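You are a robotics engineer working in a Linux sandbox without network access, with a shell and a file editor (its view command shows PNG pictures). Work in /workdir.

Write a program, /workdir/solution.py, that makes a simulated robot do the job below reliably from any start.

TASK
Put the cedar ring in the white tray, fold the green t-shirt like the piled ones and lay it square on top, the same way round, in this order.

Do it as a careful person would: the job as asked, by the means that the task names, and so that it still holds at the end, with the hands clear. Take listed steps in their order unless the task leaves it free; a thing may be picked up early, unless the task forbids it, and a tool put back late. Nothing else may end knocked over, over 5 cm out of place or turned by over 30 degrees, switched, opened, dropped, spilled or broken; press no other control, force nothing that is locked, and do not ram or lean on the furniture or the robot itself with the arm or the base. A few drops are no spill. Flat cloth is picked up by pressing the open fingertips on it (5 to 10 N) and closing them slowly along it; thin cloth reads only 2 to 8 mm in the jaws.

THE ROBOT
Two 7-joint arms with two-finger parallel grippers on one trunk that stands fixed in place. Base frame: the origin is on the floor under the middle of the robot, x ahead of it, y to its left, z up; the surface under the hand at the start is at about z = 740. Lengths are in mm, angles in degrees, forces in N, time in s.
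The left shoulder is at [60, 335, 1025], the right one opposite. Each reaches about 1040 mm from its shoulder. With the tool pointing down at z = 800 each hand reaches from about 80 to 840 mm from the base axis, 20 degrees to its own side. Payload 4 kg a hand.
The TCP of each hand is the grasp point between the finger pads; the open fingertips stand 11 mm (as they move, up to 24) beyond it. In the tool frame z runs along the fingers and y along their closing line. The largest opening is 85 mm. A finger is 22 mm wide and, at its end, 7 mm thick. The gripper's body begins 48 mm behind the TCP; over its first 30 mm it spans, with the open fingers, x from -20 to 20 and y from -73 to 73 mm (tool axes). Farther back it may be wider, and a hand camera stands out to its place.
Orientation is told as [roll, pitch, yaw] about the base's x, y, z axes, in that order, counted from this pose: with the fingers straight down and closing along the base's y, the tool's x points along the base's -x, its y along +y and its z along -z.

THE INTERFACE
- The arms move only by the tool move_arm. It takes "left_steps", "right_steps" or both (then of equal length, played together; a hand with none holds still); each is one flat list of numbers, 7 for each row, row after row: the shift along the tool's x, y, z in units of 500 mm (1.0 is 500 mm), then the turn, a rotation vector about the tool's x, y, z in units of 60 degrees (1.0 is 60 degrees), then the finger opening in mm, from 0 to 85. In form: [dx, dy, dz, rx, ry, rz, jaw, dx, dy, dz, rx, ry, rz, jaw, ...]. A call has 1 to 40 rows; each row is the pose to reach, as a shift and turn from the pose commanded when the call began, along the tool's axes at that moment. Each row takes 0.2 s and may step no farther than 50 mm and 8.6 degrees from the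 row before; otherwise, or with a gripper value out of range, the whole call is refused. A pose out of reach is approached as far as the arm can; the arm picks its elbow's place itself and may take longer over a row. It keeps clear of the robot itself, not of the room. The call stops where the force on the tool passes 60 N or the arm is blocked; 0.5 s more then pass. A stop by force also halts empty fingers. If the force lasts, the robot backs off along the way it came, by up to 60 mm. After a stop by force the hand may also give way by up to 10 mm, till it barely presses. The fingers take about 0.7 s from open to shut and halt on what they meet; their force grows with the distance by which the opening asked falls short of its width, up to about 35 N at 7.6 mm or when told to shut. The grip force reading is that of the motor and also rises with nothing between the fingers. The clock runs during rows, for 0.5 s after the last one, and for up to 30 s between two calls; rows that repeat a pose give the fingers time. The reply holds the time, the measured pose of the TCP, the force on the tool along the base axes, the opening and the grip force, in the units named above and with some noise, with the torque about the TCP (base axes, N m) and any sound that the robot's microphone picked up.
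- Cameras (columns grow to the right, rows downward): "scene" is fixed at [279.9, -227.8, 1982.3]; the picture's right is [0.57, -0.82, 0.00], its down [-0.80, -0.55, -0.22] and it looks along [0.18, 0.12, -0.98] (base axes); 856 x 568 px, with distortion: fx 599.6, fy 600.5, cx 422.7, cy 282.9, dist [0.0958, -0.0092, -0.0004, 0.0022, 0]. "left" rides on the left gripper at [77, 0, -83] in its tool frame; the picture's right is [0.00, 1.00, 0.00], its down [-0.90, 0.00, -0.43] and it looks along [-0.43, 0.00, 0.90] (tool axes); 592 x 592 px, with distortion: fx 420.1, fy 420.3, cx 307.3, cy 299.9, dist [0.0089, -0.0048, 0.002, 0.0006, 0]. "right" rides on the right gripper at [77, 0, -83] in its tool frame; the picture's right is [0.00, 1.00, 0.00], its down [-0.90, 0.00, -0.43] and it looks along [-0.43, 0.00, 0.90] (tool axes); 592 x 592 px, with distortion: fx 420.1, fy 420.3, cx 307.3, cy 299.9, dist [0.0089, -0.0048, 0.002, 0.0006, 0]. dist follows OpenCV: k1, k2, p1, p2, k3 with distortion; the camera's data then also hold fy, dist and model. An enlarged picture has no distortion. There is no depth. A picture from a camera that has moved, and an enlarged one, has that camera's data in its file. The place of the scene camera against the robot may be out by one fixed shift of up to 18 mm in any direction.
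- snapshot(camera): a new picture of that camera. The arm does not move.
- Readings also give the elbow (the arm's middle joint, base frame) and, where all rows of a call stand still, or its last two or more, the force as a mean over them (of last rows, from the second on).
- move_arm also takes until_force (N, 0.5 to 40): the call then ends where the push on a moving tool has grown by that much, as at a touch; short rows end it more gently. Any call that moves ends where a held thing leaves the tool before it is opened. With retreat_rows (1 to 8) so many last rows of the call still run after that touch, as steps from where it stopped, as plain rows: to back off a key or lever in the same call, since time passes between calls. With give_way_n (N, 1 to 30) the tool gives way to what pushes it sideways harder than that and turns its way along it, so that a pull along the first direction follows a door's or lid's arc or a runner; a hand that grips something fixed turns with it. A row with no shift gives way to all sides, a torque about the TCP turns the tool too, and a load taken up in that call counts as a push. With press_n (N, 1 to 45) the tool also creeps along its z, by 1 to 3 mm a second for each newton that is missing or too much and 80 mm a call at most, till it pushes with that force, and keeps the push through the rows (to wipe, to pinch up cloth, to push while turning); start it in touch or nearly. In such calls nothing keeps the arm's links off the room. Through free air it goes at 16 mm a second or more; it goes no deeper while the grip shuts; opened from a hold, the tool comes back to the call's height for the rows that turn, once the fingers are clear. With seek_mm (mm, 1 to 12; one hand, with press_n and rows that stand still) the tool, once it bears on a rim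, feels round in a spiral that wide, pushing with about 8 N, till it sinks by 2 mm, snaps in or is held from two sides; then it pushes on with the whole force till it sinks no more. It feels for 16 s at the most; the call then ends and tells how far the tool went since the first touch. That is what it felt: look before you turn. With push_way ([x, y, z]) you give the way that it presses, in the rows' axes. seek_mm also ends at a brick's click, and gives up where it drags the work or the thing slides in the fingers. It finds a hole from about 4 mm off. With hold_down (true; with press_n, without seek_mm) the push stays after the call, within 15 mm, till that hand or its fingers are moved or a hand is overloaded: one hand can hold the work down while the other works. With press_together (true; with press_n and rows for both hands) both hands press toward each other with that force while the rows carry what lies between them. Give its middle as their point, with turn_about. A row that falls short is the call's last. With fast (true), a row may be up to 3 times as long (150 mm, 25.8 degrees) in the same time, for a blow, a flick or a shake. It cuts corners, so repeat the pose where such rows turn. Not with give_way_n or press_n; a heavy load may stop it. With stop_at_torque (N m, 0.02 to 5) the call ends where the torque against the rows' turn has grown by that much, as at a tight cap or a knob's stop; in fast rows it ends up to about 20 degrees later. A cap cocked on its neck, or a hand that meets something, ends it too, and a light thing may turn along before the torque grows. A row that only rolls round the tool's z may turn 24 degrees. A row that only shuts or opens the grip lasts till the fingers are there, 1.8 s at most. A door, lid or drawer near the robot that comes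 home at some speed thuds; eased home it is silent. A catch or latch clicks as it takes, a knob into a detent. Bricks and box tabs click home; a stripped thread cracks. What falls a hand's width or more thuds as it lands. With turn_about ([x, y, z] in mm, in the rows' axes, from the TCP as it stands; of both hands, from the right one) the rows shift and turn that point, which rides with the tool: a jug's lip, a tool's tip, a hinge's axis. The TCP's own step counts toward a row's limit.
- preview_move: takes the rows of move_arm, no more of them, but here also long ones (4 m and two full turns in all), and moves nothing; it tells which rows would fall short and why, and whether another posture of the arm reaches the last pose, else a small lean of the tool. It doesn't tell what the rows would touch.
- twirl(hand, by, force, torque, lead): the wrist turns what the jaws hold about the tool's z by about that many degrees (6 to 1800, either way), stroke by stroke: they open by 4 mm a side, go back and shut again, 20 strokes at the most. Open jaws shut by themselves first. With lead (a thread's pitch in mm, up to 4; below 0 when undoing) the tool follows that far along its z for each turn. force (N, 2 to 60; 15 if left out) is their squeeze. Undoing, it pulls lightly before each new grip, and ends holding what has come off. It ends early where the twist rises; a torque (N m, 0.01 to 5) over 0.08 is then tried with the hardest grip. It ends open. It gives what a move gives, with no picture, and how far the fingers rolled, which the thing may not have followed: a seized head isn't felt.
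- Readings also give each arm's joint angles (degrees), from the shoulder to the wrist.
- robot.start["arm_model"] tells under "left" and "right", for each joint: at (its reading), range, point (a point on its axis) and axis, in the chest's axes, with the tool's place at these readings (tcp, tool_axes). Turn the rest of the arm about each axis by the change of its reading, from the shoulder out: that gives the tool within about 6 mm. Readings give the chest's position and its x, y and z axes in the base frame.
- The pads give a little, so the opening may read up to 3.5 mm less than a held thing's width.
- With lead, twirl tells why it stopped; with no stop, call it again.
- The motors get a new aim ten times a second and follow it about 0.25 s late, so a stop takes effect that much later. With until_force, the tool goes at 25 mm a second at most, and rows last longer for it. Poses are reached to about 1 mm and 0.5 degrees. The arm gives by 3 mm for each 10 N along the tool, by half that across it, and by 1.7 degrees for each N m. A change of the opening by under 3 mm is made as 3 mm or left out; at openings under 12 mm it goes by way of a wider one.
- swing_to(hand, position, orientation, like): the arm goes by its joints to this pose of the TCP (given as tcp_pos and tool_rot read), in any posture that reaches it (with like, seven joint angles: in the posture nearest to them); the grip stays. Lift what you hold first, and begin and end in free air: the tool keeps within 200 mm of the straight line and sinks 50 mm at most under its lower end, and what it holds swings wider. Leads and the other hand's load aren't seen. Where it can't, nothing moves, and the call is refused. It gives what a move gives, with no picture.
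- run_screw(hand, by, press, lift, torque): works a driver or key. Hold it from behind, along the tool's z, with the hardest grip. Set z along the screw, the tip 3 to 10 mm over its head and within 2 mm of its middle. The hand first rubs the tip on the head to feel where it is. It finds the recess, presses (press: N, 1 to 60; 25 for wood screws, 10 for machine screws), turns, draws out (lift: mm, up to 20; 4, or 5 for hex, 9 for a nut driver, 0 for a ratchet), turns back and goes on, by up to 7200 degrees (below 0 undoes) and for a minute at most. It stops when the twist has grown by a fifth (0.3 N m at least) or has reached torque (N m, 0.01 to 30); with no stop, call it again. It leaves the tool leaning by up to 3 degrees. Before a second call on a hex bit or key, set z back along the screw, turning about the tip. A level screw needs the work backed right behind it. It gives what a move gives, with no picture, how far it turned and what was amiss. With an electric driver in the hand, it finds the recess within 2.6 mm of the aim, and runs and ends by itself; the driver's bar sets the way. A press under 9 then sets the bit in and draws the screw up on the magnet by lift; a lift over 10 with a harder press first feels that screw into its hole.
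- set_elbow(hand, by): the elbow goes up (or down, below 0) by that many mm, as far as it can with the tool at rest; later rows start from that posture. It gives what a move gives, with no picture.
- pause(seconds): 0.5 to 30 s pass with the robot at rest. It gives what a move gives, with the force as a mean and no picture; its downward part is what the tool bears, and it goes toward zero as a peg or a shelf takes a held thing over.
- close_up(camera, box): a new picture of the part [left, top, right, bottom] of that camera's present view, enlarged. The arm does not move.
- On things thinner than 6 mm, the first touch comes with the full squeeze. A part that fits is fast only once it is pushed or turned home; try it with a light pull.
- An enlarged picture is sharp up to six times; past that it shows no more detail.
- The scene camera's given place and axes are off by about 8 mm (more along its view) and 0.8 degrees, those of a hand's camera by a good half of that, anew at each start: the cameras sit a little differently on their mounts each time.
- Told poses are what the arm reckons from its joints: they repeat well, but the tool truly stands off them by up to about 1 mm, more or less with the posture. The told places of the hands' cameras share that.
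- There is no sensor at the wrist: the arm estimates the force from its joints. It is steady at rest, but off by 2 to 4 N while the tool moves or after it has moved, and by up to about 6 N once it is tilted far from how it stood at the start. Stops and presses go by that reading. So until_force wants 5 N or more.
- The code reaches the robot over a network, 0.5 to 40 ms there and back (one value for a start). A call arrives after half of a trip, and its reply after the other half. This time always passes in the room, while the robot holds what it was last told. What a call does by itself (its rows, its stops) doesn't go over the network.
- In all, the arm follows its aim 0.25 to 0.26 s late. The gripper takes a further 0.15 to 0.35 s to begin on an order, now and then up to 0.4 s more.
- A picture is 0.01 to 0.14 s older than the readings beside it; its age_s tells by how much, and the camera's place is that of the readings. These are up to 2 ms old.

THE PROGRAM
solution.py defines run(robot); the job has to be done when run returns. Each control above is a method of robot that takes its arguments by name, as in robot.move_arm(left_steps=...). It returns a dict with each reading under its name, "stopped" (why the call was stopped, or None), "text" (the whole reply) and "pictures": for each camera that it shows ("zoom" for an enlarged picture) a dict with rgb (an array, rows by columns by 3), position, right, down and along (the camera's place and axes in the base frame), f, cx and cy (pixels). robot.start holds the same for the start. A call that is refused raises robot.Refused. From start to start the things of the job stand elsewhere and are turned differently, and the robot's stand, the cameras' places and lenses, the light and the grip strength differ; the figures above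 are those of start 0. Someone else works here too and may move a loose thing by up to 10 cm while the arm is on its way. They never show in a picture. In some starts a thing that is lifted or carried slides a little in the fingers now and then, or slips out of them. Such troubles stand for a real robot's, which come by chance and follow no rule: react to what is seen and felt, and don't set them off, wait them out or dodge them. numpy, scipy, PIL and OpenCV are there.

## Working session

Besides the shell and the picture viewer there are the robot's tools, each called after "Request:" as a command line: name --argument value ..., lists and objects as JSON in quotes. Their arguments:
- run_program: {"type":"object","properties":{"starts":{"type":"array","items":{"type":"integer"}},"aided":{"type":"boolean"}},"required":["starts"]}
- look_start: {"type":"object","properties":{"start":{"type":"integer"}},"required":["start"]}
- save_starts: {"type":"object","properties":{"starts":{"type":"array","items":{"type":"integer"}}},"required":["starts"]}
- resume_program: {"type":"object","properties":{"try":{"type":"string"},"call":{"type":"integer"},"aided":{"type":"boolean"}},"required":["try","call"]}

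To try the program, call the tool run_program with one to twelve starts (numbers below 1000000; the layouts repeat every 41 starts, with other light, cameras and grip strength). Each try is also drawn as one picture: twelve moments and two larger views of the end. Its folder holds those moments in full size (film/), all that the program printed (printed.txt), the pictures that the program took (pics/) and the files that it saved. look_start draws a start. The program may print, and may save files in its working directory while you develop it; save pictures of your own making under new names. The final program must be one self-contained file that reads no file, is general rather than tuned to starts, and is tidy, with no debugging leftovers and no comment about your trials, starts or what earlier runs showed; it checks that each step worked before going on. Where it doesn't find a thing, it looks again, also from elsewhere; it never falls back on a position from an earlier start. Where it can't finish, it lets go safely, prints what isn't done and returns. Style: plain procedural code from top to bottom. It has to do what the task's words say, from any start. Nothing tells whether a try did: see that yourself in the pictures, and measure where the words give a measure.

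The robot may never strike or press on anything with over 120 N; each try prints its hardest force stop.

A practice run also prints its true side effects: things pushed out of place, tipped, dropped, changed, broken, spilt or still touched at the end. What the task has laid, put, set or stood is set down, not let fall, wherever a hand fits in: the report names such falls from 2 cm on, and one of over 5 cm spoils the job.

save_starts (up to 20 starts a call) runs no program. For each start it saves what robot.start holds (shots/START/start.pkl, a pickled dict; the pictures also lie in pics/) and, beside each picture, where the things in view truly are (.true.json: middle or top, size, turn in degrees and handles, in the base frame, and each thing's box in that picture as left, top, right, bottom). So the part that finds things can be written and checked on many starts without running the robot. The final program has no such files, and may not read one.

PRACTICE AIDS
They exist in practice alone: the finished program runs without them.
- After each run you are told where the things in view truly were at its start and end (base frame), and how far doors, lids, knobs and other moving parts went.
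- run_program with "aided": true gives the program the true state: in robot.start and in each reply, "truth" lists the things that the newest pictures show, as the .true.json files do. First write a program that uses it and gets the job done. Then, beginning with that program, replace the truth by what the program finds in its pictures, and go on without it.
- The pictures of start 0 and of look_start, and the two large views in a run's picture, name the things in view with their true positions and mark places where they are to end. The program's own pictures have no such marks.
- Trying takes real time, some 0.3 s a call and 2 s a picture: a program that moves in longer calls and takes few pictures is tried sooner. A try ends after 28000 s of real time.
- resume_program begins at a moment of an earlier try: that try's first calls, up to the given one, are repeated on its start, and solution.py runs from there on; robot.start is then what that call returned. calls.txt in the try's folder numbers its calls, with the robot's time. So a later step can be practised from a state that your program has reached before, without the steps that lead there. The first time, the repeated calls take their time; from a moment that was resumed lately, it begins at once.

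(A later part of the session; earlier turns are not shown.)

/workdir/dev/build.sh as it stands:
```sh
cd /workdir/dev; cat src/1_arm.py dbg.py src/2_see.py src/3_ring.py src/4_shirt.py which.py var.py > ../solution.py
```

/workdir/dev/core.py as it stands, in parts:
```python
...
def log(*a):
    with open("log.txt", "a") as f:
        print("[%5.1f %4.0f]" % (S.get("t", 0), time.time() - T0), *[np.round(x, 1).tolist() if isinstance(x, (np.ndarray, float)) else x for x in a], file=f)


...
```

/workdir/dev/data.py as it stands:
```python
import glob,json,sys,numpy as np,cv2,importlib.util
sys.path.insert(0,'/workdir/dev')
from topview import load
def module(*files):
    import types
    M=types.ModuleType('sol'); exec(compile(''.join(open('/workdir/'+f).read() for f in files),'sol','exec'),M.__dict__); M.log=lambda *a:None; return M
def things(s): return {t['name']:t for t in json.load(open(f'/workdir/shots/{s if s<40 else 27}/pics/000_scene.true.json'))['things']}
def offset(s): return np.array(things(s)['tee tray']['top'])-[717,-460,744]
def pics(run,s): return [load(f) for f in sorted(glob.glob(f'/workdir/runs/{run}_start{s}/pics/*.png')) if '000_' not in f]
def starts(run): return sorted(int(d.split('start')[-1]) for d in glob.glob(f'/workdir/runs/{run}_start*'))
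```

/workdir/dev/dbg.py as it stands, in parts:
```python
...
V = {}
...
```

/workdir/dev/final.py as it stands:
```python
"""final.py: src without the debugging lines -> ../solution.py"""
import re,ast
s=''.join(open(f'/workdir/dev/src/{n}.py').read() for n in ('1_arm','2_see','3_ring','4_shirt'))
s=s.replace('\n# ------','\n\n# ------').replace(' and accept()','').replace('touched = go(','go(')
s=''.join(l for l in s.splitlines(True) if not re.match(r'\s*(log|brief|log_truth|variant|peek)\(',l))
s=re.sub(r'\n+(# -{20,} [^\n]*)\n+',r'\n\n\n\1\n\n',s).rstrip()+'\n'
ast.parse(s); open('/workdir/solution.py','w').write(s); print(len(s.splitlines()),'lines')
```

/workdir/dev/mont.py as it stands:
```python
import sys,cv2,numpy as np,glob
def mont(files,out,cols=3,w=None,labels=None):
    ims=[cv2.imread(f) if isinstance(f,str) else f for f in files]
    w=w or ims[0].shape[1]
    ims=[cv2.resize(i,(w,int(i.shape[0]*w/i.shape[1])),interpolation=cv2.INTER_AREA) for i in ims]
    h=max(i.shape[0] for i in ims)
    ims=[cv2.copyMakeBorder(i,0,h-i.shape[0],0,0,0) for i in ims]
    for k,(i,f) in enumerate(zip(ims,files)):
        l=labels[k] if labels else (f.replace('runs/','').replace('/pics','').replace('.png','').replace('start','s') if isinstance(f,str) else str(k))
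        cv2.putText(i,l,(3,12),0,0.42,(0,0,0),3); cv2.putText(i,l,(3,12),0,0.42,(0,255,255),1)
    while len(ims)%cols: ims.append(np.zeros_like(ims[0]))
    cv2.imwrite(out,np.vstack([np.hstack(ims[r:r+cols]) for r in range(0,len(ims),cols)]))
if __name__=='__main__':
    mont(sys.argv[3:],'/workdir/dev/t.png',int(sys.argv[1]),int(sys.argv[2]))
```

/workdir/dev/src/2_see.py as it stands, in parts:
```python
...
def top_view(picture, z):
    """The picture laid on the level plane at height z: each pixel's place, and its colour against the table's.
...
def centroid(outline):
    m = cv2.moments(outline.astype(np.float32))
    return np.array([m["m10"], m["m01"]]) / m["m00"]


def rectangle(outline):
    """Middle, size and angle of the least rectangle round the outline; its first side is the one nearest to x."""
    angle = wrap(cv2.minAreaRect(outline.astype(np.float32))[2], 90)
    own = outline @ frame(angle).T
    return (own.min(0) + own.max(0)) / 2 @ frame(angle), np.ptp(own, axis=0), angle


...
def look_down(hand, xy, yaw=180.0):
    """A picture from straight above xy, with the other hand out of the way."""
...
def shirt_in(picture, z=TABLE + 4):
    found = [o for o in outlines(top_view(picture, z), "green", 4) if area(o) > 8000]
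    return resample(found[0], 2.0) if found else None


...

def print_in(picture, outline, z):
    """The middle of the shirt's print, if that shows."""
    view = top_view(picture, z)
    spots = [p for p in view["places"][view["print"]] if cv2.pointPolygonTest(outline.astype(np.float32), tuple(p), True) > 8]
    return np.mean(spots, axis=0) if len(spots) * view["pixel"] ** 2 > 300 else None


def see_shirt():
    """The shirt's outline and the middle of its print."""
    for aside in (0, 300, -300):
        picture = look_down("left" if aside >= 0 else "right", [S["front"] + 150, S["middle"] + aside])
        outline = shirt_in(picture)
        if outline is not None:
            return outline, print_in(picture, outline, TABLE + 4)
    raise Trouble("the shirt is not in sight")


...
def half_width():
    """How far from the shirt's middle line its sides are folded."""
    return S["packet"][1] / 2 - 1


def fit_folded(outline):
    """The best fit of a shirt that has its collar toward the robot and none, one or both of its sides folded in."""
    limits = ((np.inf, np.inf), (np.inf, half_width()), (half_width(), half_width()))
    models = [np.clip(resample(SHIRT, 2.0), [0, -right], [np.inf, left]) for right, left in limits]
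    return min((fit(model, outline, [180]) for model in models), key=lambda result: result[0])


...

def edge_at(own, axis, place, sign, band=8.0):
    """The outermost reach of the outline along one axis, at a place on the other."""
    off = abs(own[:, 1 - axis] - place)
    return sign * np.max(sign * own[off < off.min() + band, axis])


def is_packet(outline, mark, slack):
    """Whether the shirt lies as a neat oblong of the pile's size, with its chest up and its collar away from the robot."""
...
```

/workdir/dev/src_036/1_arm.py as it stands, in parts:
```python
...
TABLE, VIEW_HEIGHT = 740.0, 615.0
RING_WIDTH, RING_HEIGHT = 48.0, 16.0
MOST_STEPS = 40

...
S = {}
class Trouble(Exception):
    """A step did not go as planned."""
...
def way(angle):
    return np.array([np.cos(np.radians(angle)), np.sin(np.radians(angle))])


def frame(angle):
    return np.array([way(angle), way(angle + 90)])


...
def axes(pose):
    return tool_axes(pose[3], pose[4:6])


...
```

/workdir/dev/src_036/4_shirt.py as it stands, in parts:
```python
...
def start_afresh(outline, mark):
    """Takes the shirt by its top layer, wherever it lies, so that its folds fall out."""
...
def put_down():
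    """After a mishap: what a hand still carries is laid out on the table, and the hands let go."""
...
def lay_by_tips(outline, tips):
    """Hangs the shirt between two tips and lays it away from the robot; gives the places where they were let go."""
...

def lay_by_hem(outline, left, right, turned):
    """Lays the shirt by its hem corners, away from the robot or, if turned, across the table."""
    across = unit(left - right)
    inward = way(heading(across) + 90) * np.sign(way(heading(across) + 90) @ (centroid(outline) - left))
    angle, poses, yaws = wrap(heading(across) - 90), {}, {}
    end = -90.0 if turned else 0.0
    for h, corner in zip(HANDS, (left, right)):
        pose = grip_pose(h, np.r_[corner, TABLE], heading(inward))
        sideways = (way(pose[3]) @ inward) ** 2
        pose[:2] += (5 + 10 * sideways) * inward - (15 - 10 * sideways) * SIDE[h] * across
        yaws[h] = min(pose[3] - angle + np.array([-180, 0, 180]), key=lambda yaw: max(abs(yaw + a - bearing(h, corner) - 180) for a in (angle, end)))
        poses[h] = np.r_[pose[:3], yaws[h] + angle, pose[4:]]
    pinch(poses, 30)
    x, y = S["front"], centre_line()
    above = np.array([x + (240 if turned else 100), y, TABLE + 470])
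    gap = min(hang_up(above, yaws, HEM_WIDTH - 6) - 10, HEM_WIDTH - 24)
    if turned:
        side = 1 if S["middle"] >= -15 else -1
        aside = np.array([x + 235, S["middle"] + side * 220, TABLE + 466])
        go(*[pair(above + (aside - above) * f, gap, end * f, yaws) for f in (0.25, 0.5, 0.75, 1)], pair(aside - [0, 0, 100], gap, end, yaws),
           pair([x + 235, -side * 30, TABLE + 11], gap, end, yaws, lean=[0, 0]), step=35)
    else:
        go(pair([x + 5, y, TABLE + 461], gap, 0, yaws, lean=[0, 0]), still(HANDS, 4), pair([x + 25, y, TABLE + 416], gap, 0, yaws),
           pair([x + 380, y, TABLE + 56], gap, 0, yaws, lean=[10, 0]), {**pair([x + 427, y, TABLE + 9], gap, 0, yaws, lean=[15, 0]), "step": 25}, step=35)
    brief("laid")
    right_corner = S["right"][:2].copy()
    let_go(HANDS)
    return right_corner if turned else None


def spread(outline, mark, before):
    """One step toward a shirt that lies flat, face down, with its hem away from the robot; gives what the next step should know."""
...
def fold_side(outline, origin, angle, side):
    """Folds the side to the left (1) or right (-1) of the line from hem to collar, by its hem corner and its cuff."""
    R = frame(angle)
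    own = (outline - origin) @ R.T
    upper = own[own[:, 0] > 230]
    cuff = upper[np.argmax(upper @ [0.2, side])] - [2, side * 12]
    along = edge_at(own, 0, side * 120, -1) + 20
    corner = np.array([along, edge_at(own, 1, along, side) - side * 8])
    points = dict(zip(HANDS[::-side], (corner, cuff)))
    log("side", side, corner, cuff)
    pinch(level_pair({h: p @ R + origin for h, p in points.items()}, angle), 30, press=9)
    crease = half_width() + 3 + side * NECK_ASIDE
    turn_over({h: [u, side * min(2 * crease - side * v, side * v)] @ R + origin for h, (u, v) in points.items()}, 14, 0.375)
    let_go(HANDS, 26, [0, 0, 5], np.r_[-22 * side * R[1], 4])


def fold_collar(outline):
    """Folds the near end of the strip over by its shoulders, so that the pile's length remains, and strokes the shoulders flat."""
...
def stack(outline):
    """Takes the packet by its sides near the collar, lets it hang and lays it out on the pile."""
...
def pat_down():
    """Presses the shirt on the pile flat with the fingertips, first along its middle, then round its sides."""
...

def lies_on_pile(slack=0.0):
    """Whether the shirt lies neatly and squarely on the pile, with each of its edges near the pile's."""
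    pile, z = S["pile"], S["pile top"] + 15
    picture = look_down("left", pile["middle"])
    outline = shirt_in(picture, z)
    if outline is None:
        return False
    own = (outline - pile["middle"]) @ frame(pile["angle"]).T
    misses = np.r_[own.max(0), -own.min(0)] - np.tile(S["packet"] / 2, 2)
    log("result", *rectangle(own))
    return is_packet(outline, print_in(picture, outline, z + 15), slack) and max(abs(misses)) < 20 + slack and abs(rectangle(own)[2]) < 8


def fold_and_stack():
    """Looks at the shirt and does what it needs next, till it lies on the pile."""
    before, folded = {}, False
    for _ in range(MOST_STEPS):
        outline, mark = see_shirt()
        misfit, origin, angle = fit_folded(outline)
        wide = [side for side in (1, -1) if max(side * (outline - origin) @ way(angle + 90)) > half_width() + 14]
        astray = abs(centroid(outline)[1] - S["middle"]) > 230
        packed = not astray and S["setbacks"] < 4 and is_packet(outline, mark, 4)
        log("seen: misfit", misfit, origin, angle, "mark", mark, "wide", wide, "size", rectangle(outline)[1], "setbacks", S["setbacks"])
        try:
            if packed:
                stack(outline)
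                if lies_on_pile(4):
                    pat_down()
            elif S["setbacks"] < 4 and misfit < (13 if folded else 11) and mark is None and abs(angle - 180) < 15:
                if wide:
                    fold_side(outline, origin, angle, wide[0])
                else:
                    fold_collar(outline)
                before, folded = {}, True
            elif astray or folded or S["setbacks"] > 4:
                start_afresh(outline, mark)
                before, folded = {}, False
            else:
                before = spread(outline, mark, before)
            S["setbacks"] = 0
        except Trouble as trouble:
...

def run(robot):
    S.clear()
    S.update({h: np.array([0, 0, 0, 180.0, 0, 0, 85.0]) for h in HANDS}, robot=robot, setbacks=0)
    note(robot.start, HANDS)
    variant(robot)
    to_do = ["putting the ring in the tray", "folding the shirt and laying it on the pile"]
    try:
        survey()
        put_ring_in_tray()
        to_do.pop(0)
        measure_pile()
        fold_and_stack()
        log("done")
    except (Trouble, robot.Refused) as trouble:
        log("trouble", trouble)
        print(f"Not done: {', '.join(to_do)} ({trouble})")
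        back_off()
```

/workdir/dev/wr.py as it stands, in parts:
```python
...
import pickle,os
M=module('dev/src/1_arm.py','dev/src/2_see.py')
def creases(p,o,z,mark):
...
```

View /workdir/dev/t.png

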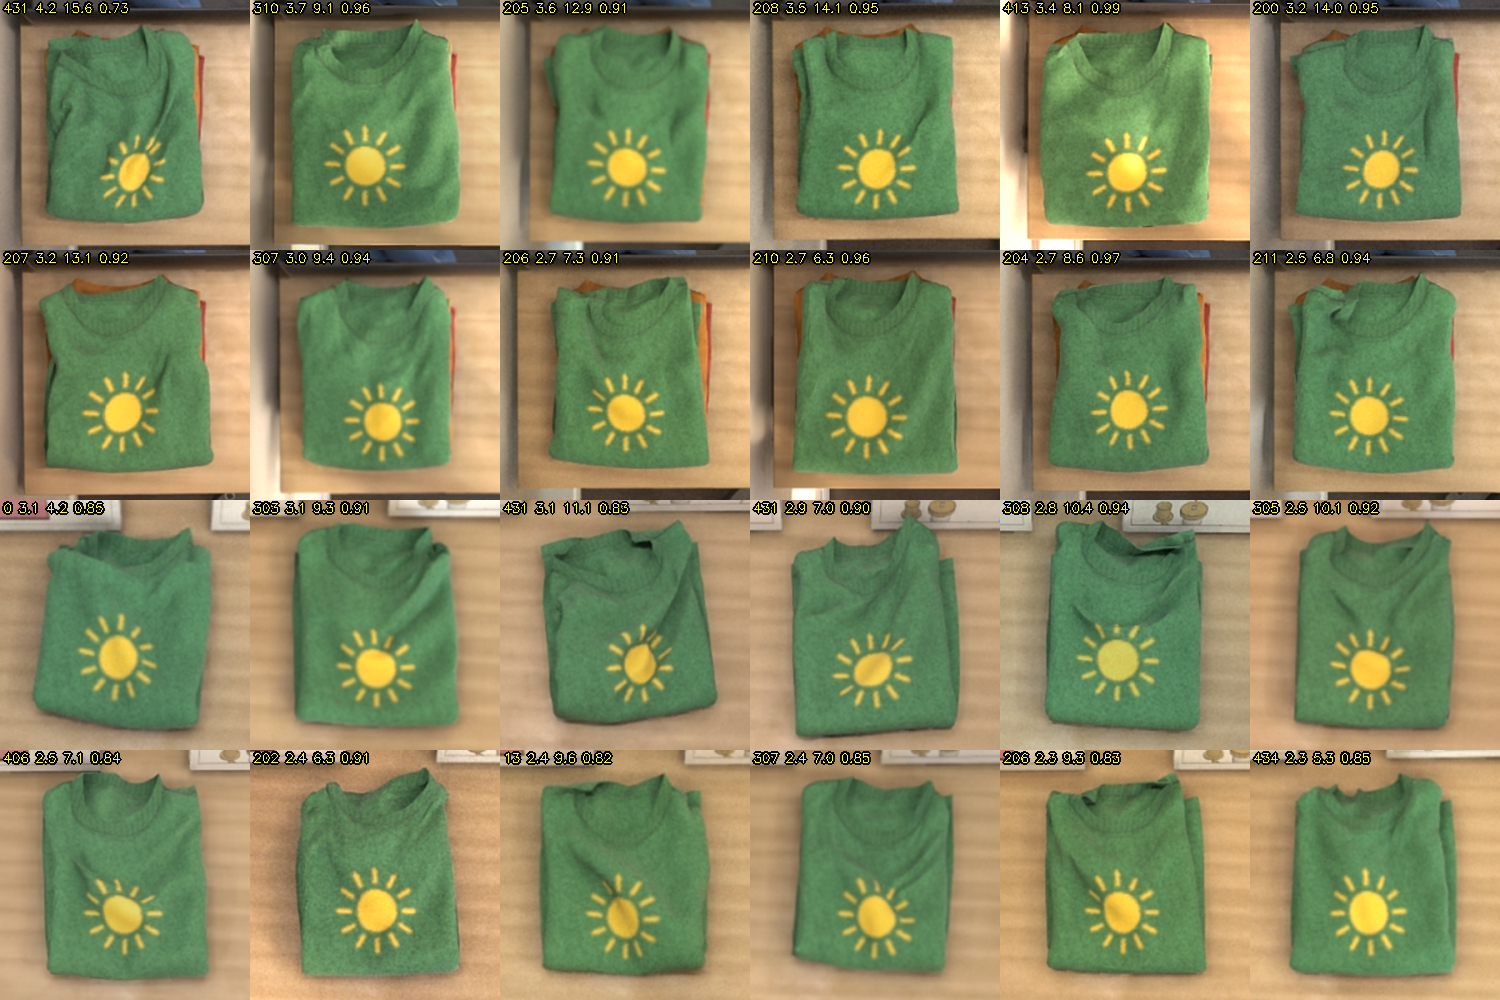

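```bash
cd /workdir/dev; cat > cn.py <<'E'
"""cn.py RUN START: picture number -> call number"""
import sys,glob
d=f'/workdir/runs/{sys.argv[1]}_start{sys.argv[2]}'
c=[l.split()[0] for l in open(d+'/calls.txt') if 'snapshot' in l]; p=[f.split('/')[-1][:3] for f in sorted(glob.glob(d+'/pics/*.png')) if '000_' not in f]
print(' '.join(f'{a}>{b}' for a,b in zip(p,c)),len(p),len(c))
E
python cn.py 041 431; cat > j3.py <<'E'
def job():
    outline, mark = see_shirt()
    stack(outline)
    log(lies_on_pile(4))
    pat_down()
    log(lies_on_pile())
E
```

```text
006>4 009>6 011>8 012>9 015>11 017>13 021>16 032>24 034>26 038>29 049>37 051>39 053>41 061>47 064>49 073>56 085>65 097>74 106>81 115>88 125>96 137>106 145>113 156>122 166>131 177>140 187>149 195>156 203>163 212>171 214>173 225>182 240>196 33 33
```

```bash
cd /workdir/dev; python mkres.py 041_431:95 j3.py | cut -c1-300
```

```text
{229.1: {'front': 382.65267141036645, 'back': 883.6851108064901, 'middle': 129.23105953825515, 'error': [-3.773532756260889, -4.621826230645533], 'pm': [531.259708018979, 609.7947883650723], 'ps': [210.94990966750083, 173.85980413787917], 'pa': 1.8475854396820068, 'start': 431}}
```

Request:
resume_program --try "041_start431" --call 95

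```text
start 431: the program ran to its end; ended at 304 s after 27 calls; force stops 0; side effects: none; picture: runs/042_start431/film.png
truly, at the start (base frame, mm): cedar ring middle [535.0, 605.0, 790.0], turned -81.0 degrees; tee tray top [767.0, -310.0, 744.0], turned -90.0 degrees; green t-shirt middle [612.0, 136.0, 772.0], its own corners (two of the hem, then the upper outer ends) [[691.0, 140.0, 741.0], [619.0, 131.0, 741.0], [563.0, 234.0, 741.0], [667.0, 59.0, 741.0]], the middle of its top edge [528.0, 158.0, 745.0], 20% lying open; cedar block middle [495.0, -335.0, 779.0], turned -73.0 degrees; brush middle [570.0, -335.0, 784.0], turned -88.0 degrees; folded grey shorts middle [536.0, -332.0, 763.0], turned -89.0 degrees; folded black shorts middle [523.0, -342.0, 747.0], turned -91.0 degrees; folded orange t-shirt middle [536.0, 610.0, 771.0], turned -89.0 degrees; folded red t-shirt middle [535.0, 602.0, 750.0], turned -91.0 degrees
truly, at the end (base frame, mm): cedar ring middle [754.0, -293.0, 752.0], turned -77.0 degrees; tee tray top [767.0, -310.0, 744.0], turned -90.0 degrees; green t-shirt middle [515.0, 609.0, 792.0], its own corners (two of the hem, then the upper outer ends) [[601.0, 647.0, 791.0], [600.0, 585.0, 790.0], [543.0, 670.0, 796.0], [542.0, 557.0, 791.0]], the middle of its top edge [632.0, 610.0, 783.0], 27% lying open; cedar block middle [495.0, -335.0, 779.0], turned -73.0 degrees; brush middle [570.0, -335.0, 784.0], turned -88.0 degrees; folded grey shorts middle [536.0, -332.0, 763.0], turned -89.0 degrees; folded black shorts middle [523.0, -342.0, 747.0], turned -91.0 degrees
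```

```bash
cd /workdir; cp dev/final_041.py solution.py; d=$(ls -d runs/* | tail -1); echo $d; cut -c1-200 $d/log.txt; cd dev; python mont.py 4 380 $(ls ../$d/pics/*_left.png | tail -4)
```

```text
runs/042_start431
[234.0  725] pile [532.2, 610.2] [212.1, 174.5] 1.8 [26.100000381469727, 10.5]
[234.0  725] packet [773.9, 81.7] [240.2, 186.7] 2.6 along 28.3
[241.1  748] touch |l [799, 145, 739, 183, 10, -10] F [-0.2, 1.9, 3.1] jaw 62.5 0.8 |r [805, 18, 740, 183, 22, 11] F [-3.2, 1.8, 6.1] jaw 62.8 0.9
[243.8  783] shut [3.  2.4] |l [799, 145, 738, 183, 10, -10] F [0.0, -6.1, 8.8] jaw 8.5 13.7 |r [805, 18, 739, 183, 22, 11] F [-1.9, 6.2, 10.3] jaw 9.2 31.9
[251.2  859] hung |l [433, 661, 976, 182, 20, 0] F [0.6, -4.0, -0.4] jaw 7.2 10.2 |r [436, 547, 974, 182, 21, 48] F [-3.3, 5.1, -0.6] jaw 8.5 28.8
[254.3  894] placed |l [561, 666, 801, 182, 20, 1] F [0.2, -1.7, 0.6] jaw 7.2 10.4 |r [564, 552, 804, 182, 36, 65] F [-3.6, 5.1, -0.6] jaw 8.0 27.7
[267.0  921] swing right [-10.9, 4.7, -2.5, 95.9, 0.3, 79.7, 8.2]
[267.0  923] result [-3.4, -1.1] [224.3, 181.0] 1.3
[267.0  923] True
[303.8 1099] result [-3.2, -1.9] [230.3, 179.8] 0.8
[303.8 1099] True
```

View /workdir/dev/t.png

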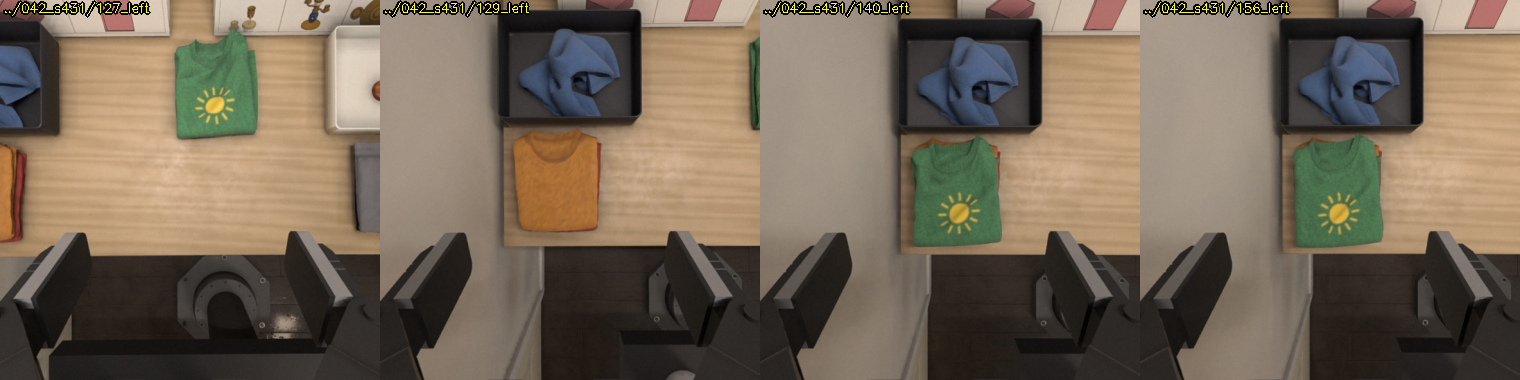

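```bash
cd /workdir/dev; cp -r src src_041; python - <<'E'
s=open('src/2_see.py').read()
old=s[s.index('def print_in'):s.index('def see_shirt')]
new='''def print_in(picture, outline, z):
    """The middle of the shirt's print and how round it lies (1 where it is smooth), if it shows."""
    view = top_view(picture, z)
    spots = [p for p in view["places"][view["print"]] if cv2.pointPolygonTest(outline.astype(np.float32), tuple(p), True) > 8]
    if len(spots) * view["pixel"] ** 2 < 300:
        return None, 0.0
    narrow, wide = np.sqrt(np.linalg.eigvalsh(np.cov(np.transpose(spots))))
    return np.mean(spots, axis=0), narrow / wide


'''
s=s.replace(old,new).replace('return outline, print_in(picture, outline, TABLE + 4)','return outline, print_in(picture, outline, TABLE + 4)[0]')
s=s.replace('''def edge_at(''','''def cuff_of(own, side):
    """The tip of the sleeve on that side, in the flat shirt's own axes."""
    upper = own[own[:, 0] > 230]
    return upper[np.argmax(upper @ [0.2, side])]


def edge_at(''')
open('src/2_see.py','w').write(s)

s=open('src/4_shirt.py').read()
s=s.replace('''    upper = own[own[:, 0] > 230]
    cuff = upper[np.argmax(upper @ [0.2, side])] - [2, side * 12]
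''','''    cuff = cuff_of(own, side) - [2, side * 12]
''')
s=s.replace('''def lay_by_hem(''','''def lay_by_cuffs(outline, origin, angle):
    """Hangs the flat shirt between its cuffs, which frees the sleeves and lines its front up with its back."""
    own = (outline - origin) @ frame(angle).T
    lay_by_tips(outline, [cuff_of(own, side) @ frame(angle) + origin for side in (1, -1)])


def lay_by_hem(''')
old=s[s.index('def lies_on_pile'):s.index('def run(robot)')]
new='''def lies_on_pile(slack=0.0):
    """Whether the shirt lies smooth and square on the pile, with each of its edges near the pile's."""
    pile, z = S["pile"], S["pile top"] + 15
    picture = look_down("left", pile["middle"])
    outline = shirt_in(picture, z)
    if outline is None:
        return False
    own = (outline - pile["middle"]) @ frame(pile["angle"]).T
    misses = np.r_[own.max(0), -own.min(0)] - np.tile(S["packet"] / 2, 2)
    mark, roundness = print_in(picture, outline, z + 15)
    log("result", *rectangle(own), "round", 100 * roundness)
    return is_packet(outline, mark, slack) and roundness > 0.82 - slack / 50 and max(abs(misses)) < 20 + slack and abs(rectangle(own)[2]) < 8


def fold_and_stack():
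    """Looks at the shirt and does what it needs next, till it lies on the pile.

    A shirt that has been laid out many times may be twisted, and is hung by its cuffs before it is folded.
    """
    before, folded, lays, by_cuffs, stackings = {}, False, 0, 0, 0
    for _ in range(MOST_STEPS):
        outline, mark = see_shirt()
        misfit, origin, angle = fit_folded(outline)
        wide = [side for side in (1, -1) if max(side * (outline - origin) @ way(angle + 90)) > half_width() + 14]
        astray = abs(centroid(outline)[1] - S["middle"]) > 230
        packed = S["setbacks"] < 4 and not astray and is_packet(outline, mark, 12)
        face_down = S["setbacks"] < 4 and misfit < 17 and mark is None and abs(angle - 180) < 15
        log("seen: misfit", misfit, origin, angle, "mark", mark, "wide", wide, "size", rectangle(outline)[1], "setbacks", S["setbacks"], "lays", lays, by_cuffs)
        try:
            if packed:
                stack(outline)
                stackings += 1
                if lies_on_pile(8) and accept():
                    pat_down()
            elif face_down and not folded and by_cuffs < 2 and (lays > 3 or misfit >= 11):
                lay_by_cuffs(outline, origin, angle)
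                before, lays, by_cuffs = {}, 1, by_cuffs + 1
            elif face_down and misfit < (13 if folded else 11):
                if wide:
                    fold_side(outline, origin, angle, wide[0])
                else:
                    fold_collar(outline)
                before, folded = {}, True
            elif astray or folded or S["setbacks"] > 4:
                start_afresh(outline, mark)
                before, folded, lays, by_cuffs = {}, False, 3, 0
            else:
                before, lays = spread(outline, mark, before), lays + 1
            S["setbacks"] = 0
        except Trouble as trouble:
            log("trouble", trouble)
            print("Setback:", trouble)
            S["setbacks"] += 1
            put_down()
        if packed and lies_on_pile() and accept():
            return
        if stackings == 3:
            break
    raise Trouble("the shirt does not come out neat")


'''
s=s.replace(old,new)
open('src/4_shirt.py','w').write(s)
s=open('src/1_arm.py').read().replace('MOST_STEPS = 40','MOST_STEPS = 60'); open('src/1_arm.py','w').write(s)
E
sed -i 's/M.print_in(\([^)]*\))/M.print_in(\1)[0]/' fin.py tp.py gain.py fs.py wr.py res.py res_all.py sh.py 2>/dev/null; grep -n "print_in" *.py | grep -v final_ | cut -c1-150
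cat > var.py <<'E'


def accept():
    V["asked"] = V.get("asked", 0) + 1
    return V["asked"] > 2


def variant(robot):
    global MOST_STEPS
    MOST_STEPS = 24
    V.clear()
E
sh build.sh; timeout 500 python m7.py 13 2>&1 | tail -8 | cut -c1-200; cat m7.py
```

```text
fin.py:20:        own=(o-pile['middle'])@M.frame(pile['angle']).T; mark=M.print_in(p,o,812)[0]; c,size,a=M.rectangle(own)
fs.py:14:        mark=M.print_in(p,o,744.)[0]; mis,origin,ang=M.fit_folded(o); size=M.rectangle(o)[1]
gain.py:18:                    r['print']=M.print_in(p,o,744.)[0]
pr.py:23:        print(run,s,f[-12:-9],'sun',np.median(rgb[sun],0).astype(int),np.median(C[sun],0).round(2),'cloth',np.median(rgb[m],0).astype(int),cl
res.py:20:        own=(o-pile['middle'])@M.frame(pile['angle']).T; mark=M.print_in(p,o,812)[0]; c,size,a=M.rectangle(own)
res_all.py:20:        own=(o-pile['middle'])@M.frame(pile['angle']).T; mark=M.print_in(p,o,812)[0]; c,size,a=M.rectangle(own)
tp.py:23:        mark=M.print_in(p,o,744)[0]; ow=(o-mid)@M.frame(an).T
wr.py:25:        p=dict(load(f),camera='left'); o=M.shirt_in(p,z); mark=M.print_in(p,o,z)[0]; mid=M.rectangle(o)[0]
13 [0. 0. 0.]
  time 306 113
import pickle,os
from data import *
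from mock import Mock
REF=module('solution.py')
def real(run,s,k):
    REF.S.clear(); p=[p for p in pics(run,s) if p['position'][2]>1250][k]; p['camera']='left'
    return REF.shirt_in(p)-offset(s)[:2]
heapA,heapB,cone,tee=real('011',1,1),real('011',7,1),real('009',13,0),real('009',13,1)
for s in map(int,sys.argv[1:]):
    M=module('solution.py'); st=pickle.load(open(f'/workdir/shots/{s}/start.pkl','rb')); o=offset(s); print(s,o)
    M.log=lambda *a: print('    LOG',*a) if a[0] in('trouble',) else None
    r=Mock(M,st); o2=o[:2]
    def survey():
        for h in M.HANDS[::-1]: M.swing(h,M.rest_pose(h))
        M.look_down('left',(420,50)); [M.look_down('left',o2+[508,4],y) for y in (90.,180.)]
        M.S.update(front=335+o[0],back=833+o[0],middle=o[1]-17,spot=np.array([o[0]+420,-150+o[1]/2])); r.grip=48
    M.survey=survey
    rings=iter([o+[485,455,782]]*2+[np.array([o[0]+420,-150+o[1]/2,740])]*2+[o+[690,-460,744]])
    M.ring_in=lambda p:next(rings)
    M.tray_in=lambda p:dict(middle=o2+[717,-460],size=np.array([220,290]),angle=0)
    def pile_in(p): r.grip=8; M.S['pile top']=782; return dict(middle=o2+[482,460],size=np.array([211,175]),angle=1)
    M.pile_in=pile_in
    def shape(clip=(-300,300),u0=0,origin=None,a=180):
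        p=M.resample(M.SHIRT,2.); p[:,1]=np.clip(p[:,1],*clip); p[:,0]=np.maximum(p[:,0],u0); return M.resample(p@M.frame(a)+(origin if origin is not None else [o[0]+795,M.centre_line()]),2.)
    def seq():
        yield (heapB if s in (0,7,8,9,14) else heapA)+o2,None
        yield cone+o2,None
        yield tee+o2,None
        yield shape(),np.zeros(2)
        side=1 if o[1]>=0 else -1
        yield shape(origin=[o[0]+570,-side*35],a=90*side),None
        yield shape(),None
        yield shape((-300,95)),None
        yield shape((-95,95)),None
        yield M.resample(np.array([[-112,-93],[112,-93],[112,93],[-112,93.]])+[o[0]+700,M.centre_line()],2.),np.array([o[0]+650,M.centre_line()])
    it=seq()
    def see(): M.look_down('left',[M.S['front']+150,M.S['middle']]); return next(it)
    M.see_shirt=see; M.lies_on_pile=lambda *a:M.look_down('left',M.S['pile']['middle']) is not None; M.accept=lambda:True; M.peek=lambda:None
    v=getattr(M,'variant',None)
    if v: M.variant=lambda r:(v(r),setattr(M,'MOST_STEPS',40))
    M.run(r); print('  time',round(r.t),r.n)
```

```bash
cd /workdir/dev; cat > var.py <<'E'


def accept():
    return V.get("stacks", 0) > 1


def variant(robot):
    global MOST_STEPS, stack
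    MOST_STEPS = 22
    plain = V.get("plain", stack)
    V.clear()
    V["plain"] = plain

    def stack(outline):
        plain(outline)
        V["stacks"] = V.get("stacks", 0) + 1
E
sh build.sh; timeout 500 python m7.py 8 3 2>&1 | tail -8 | cut -c1-200
```

```text
8 [ 50. 150.   0.]
  time 303 112
3 [-100.  100.    0.]
  time 306 113
```

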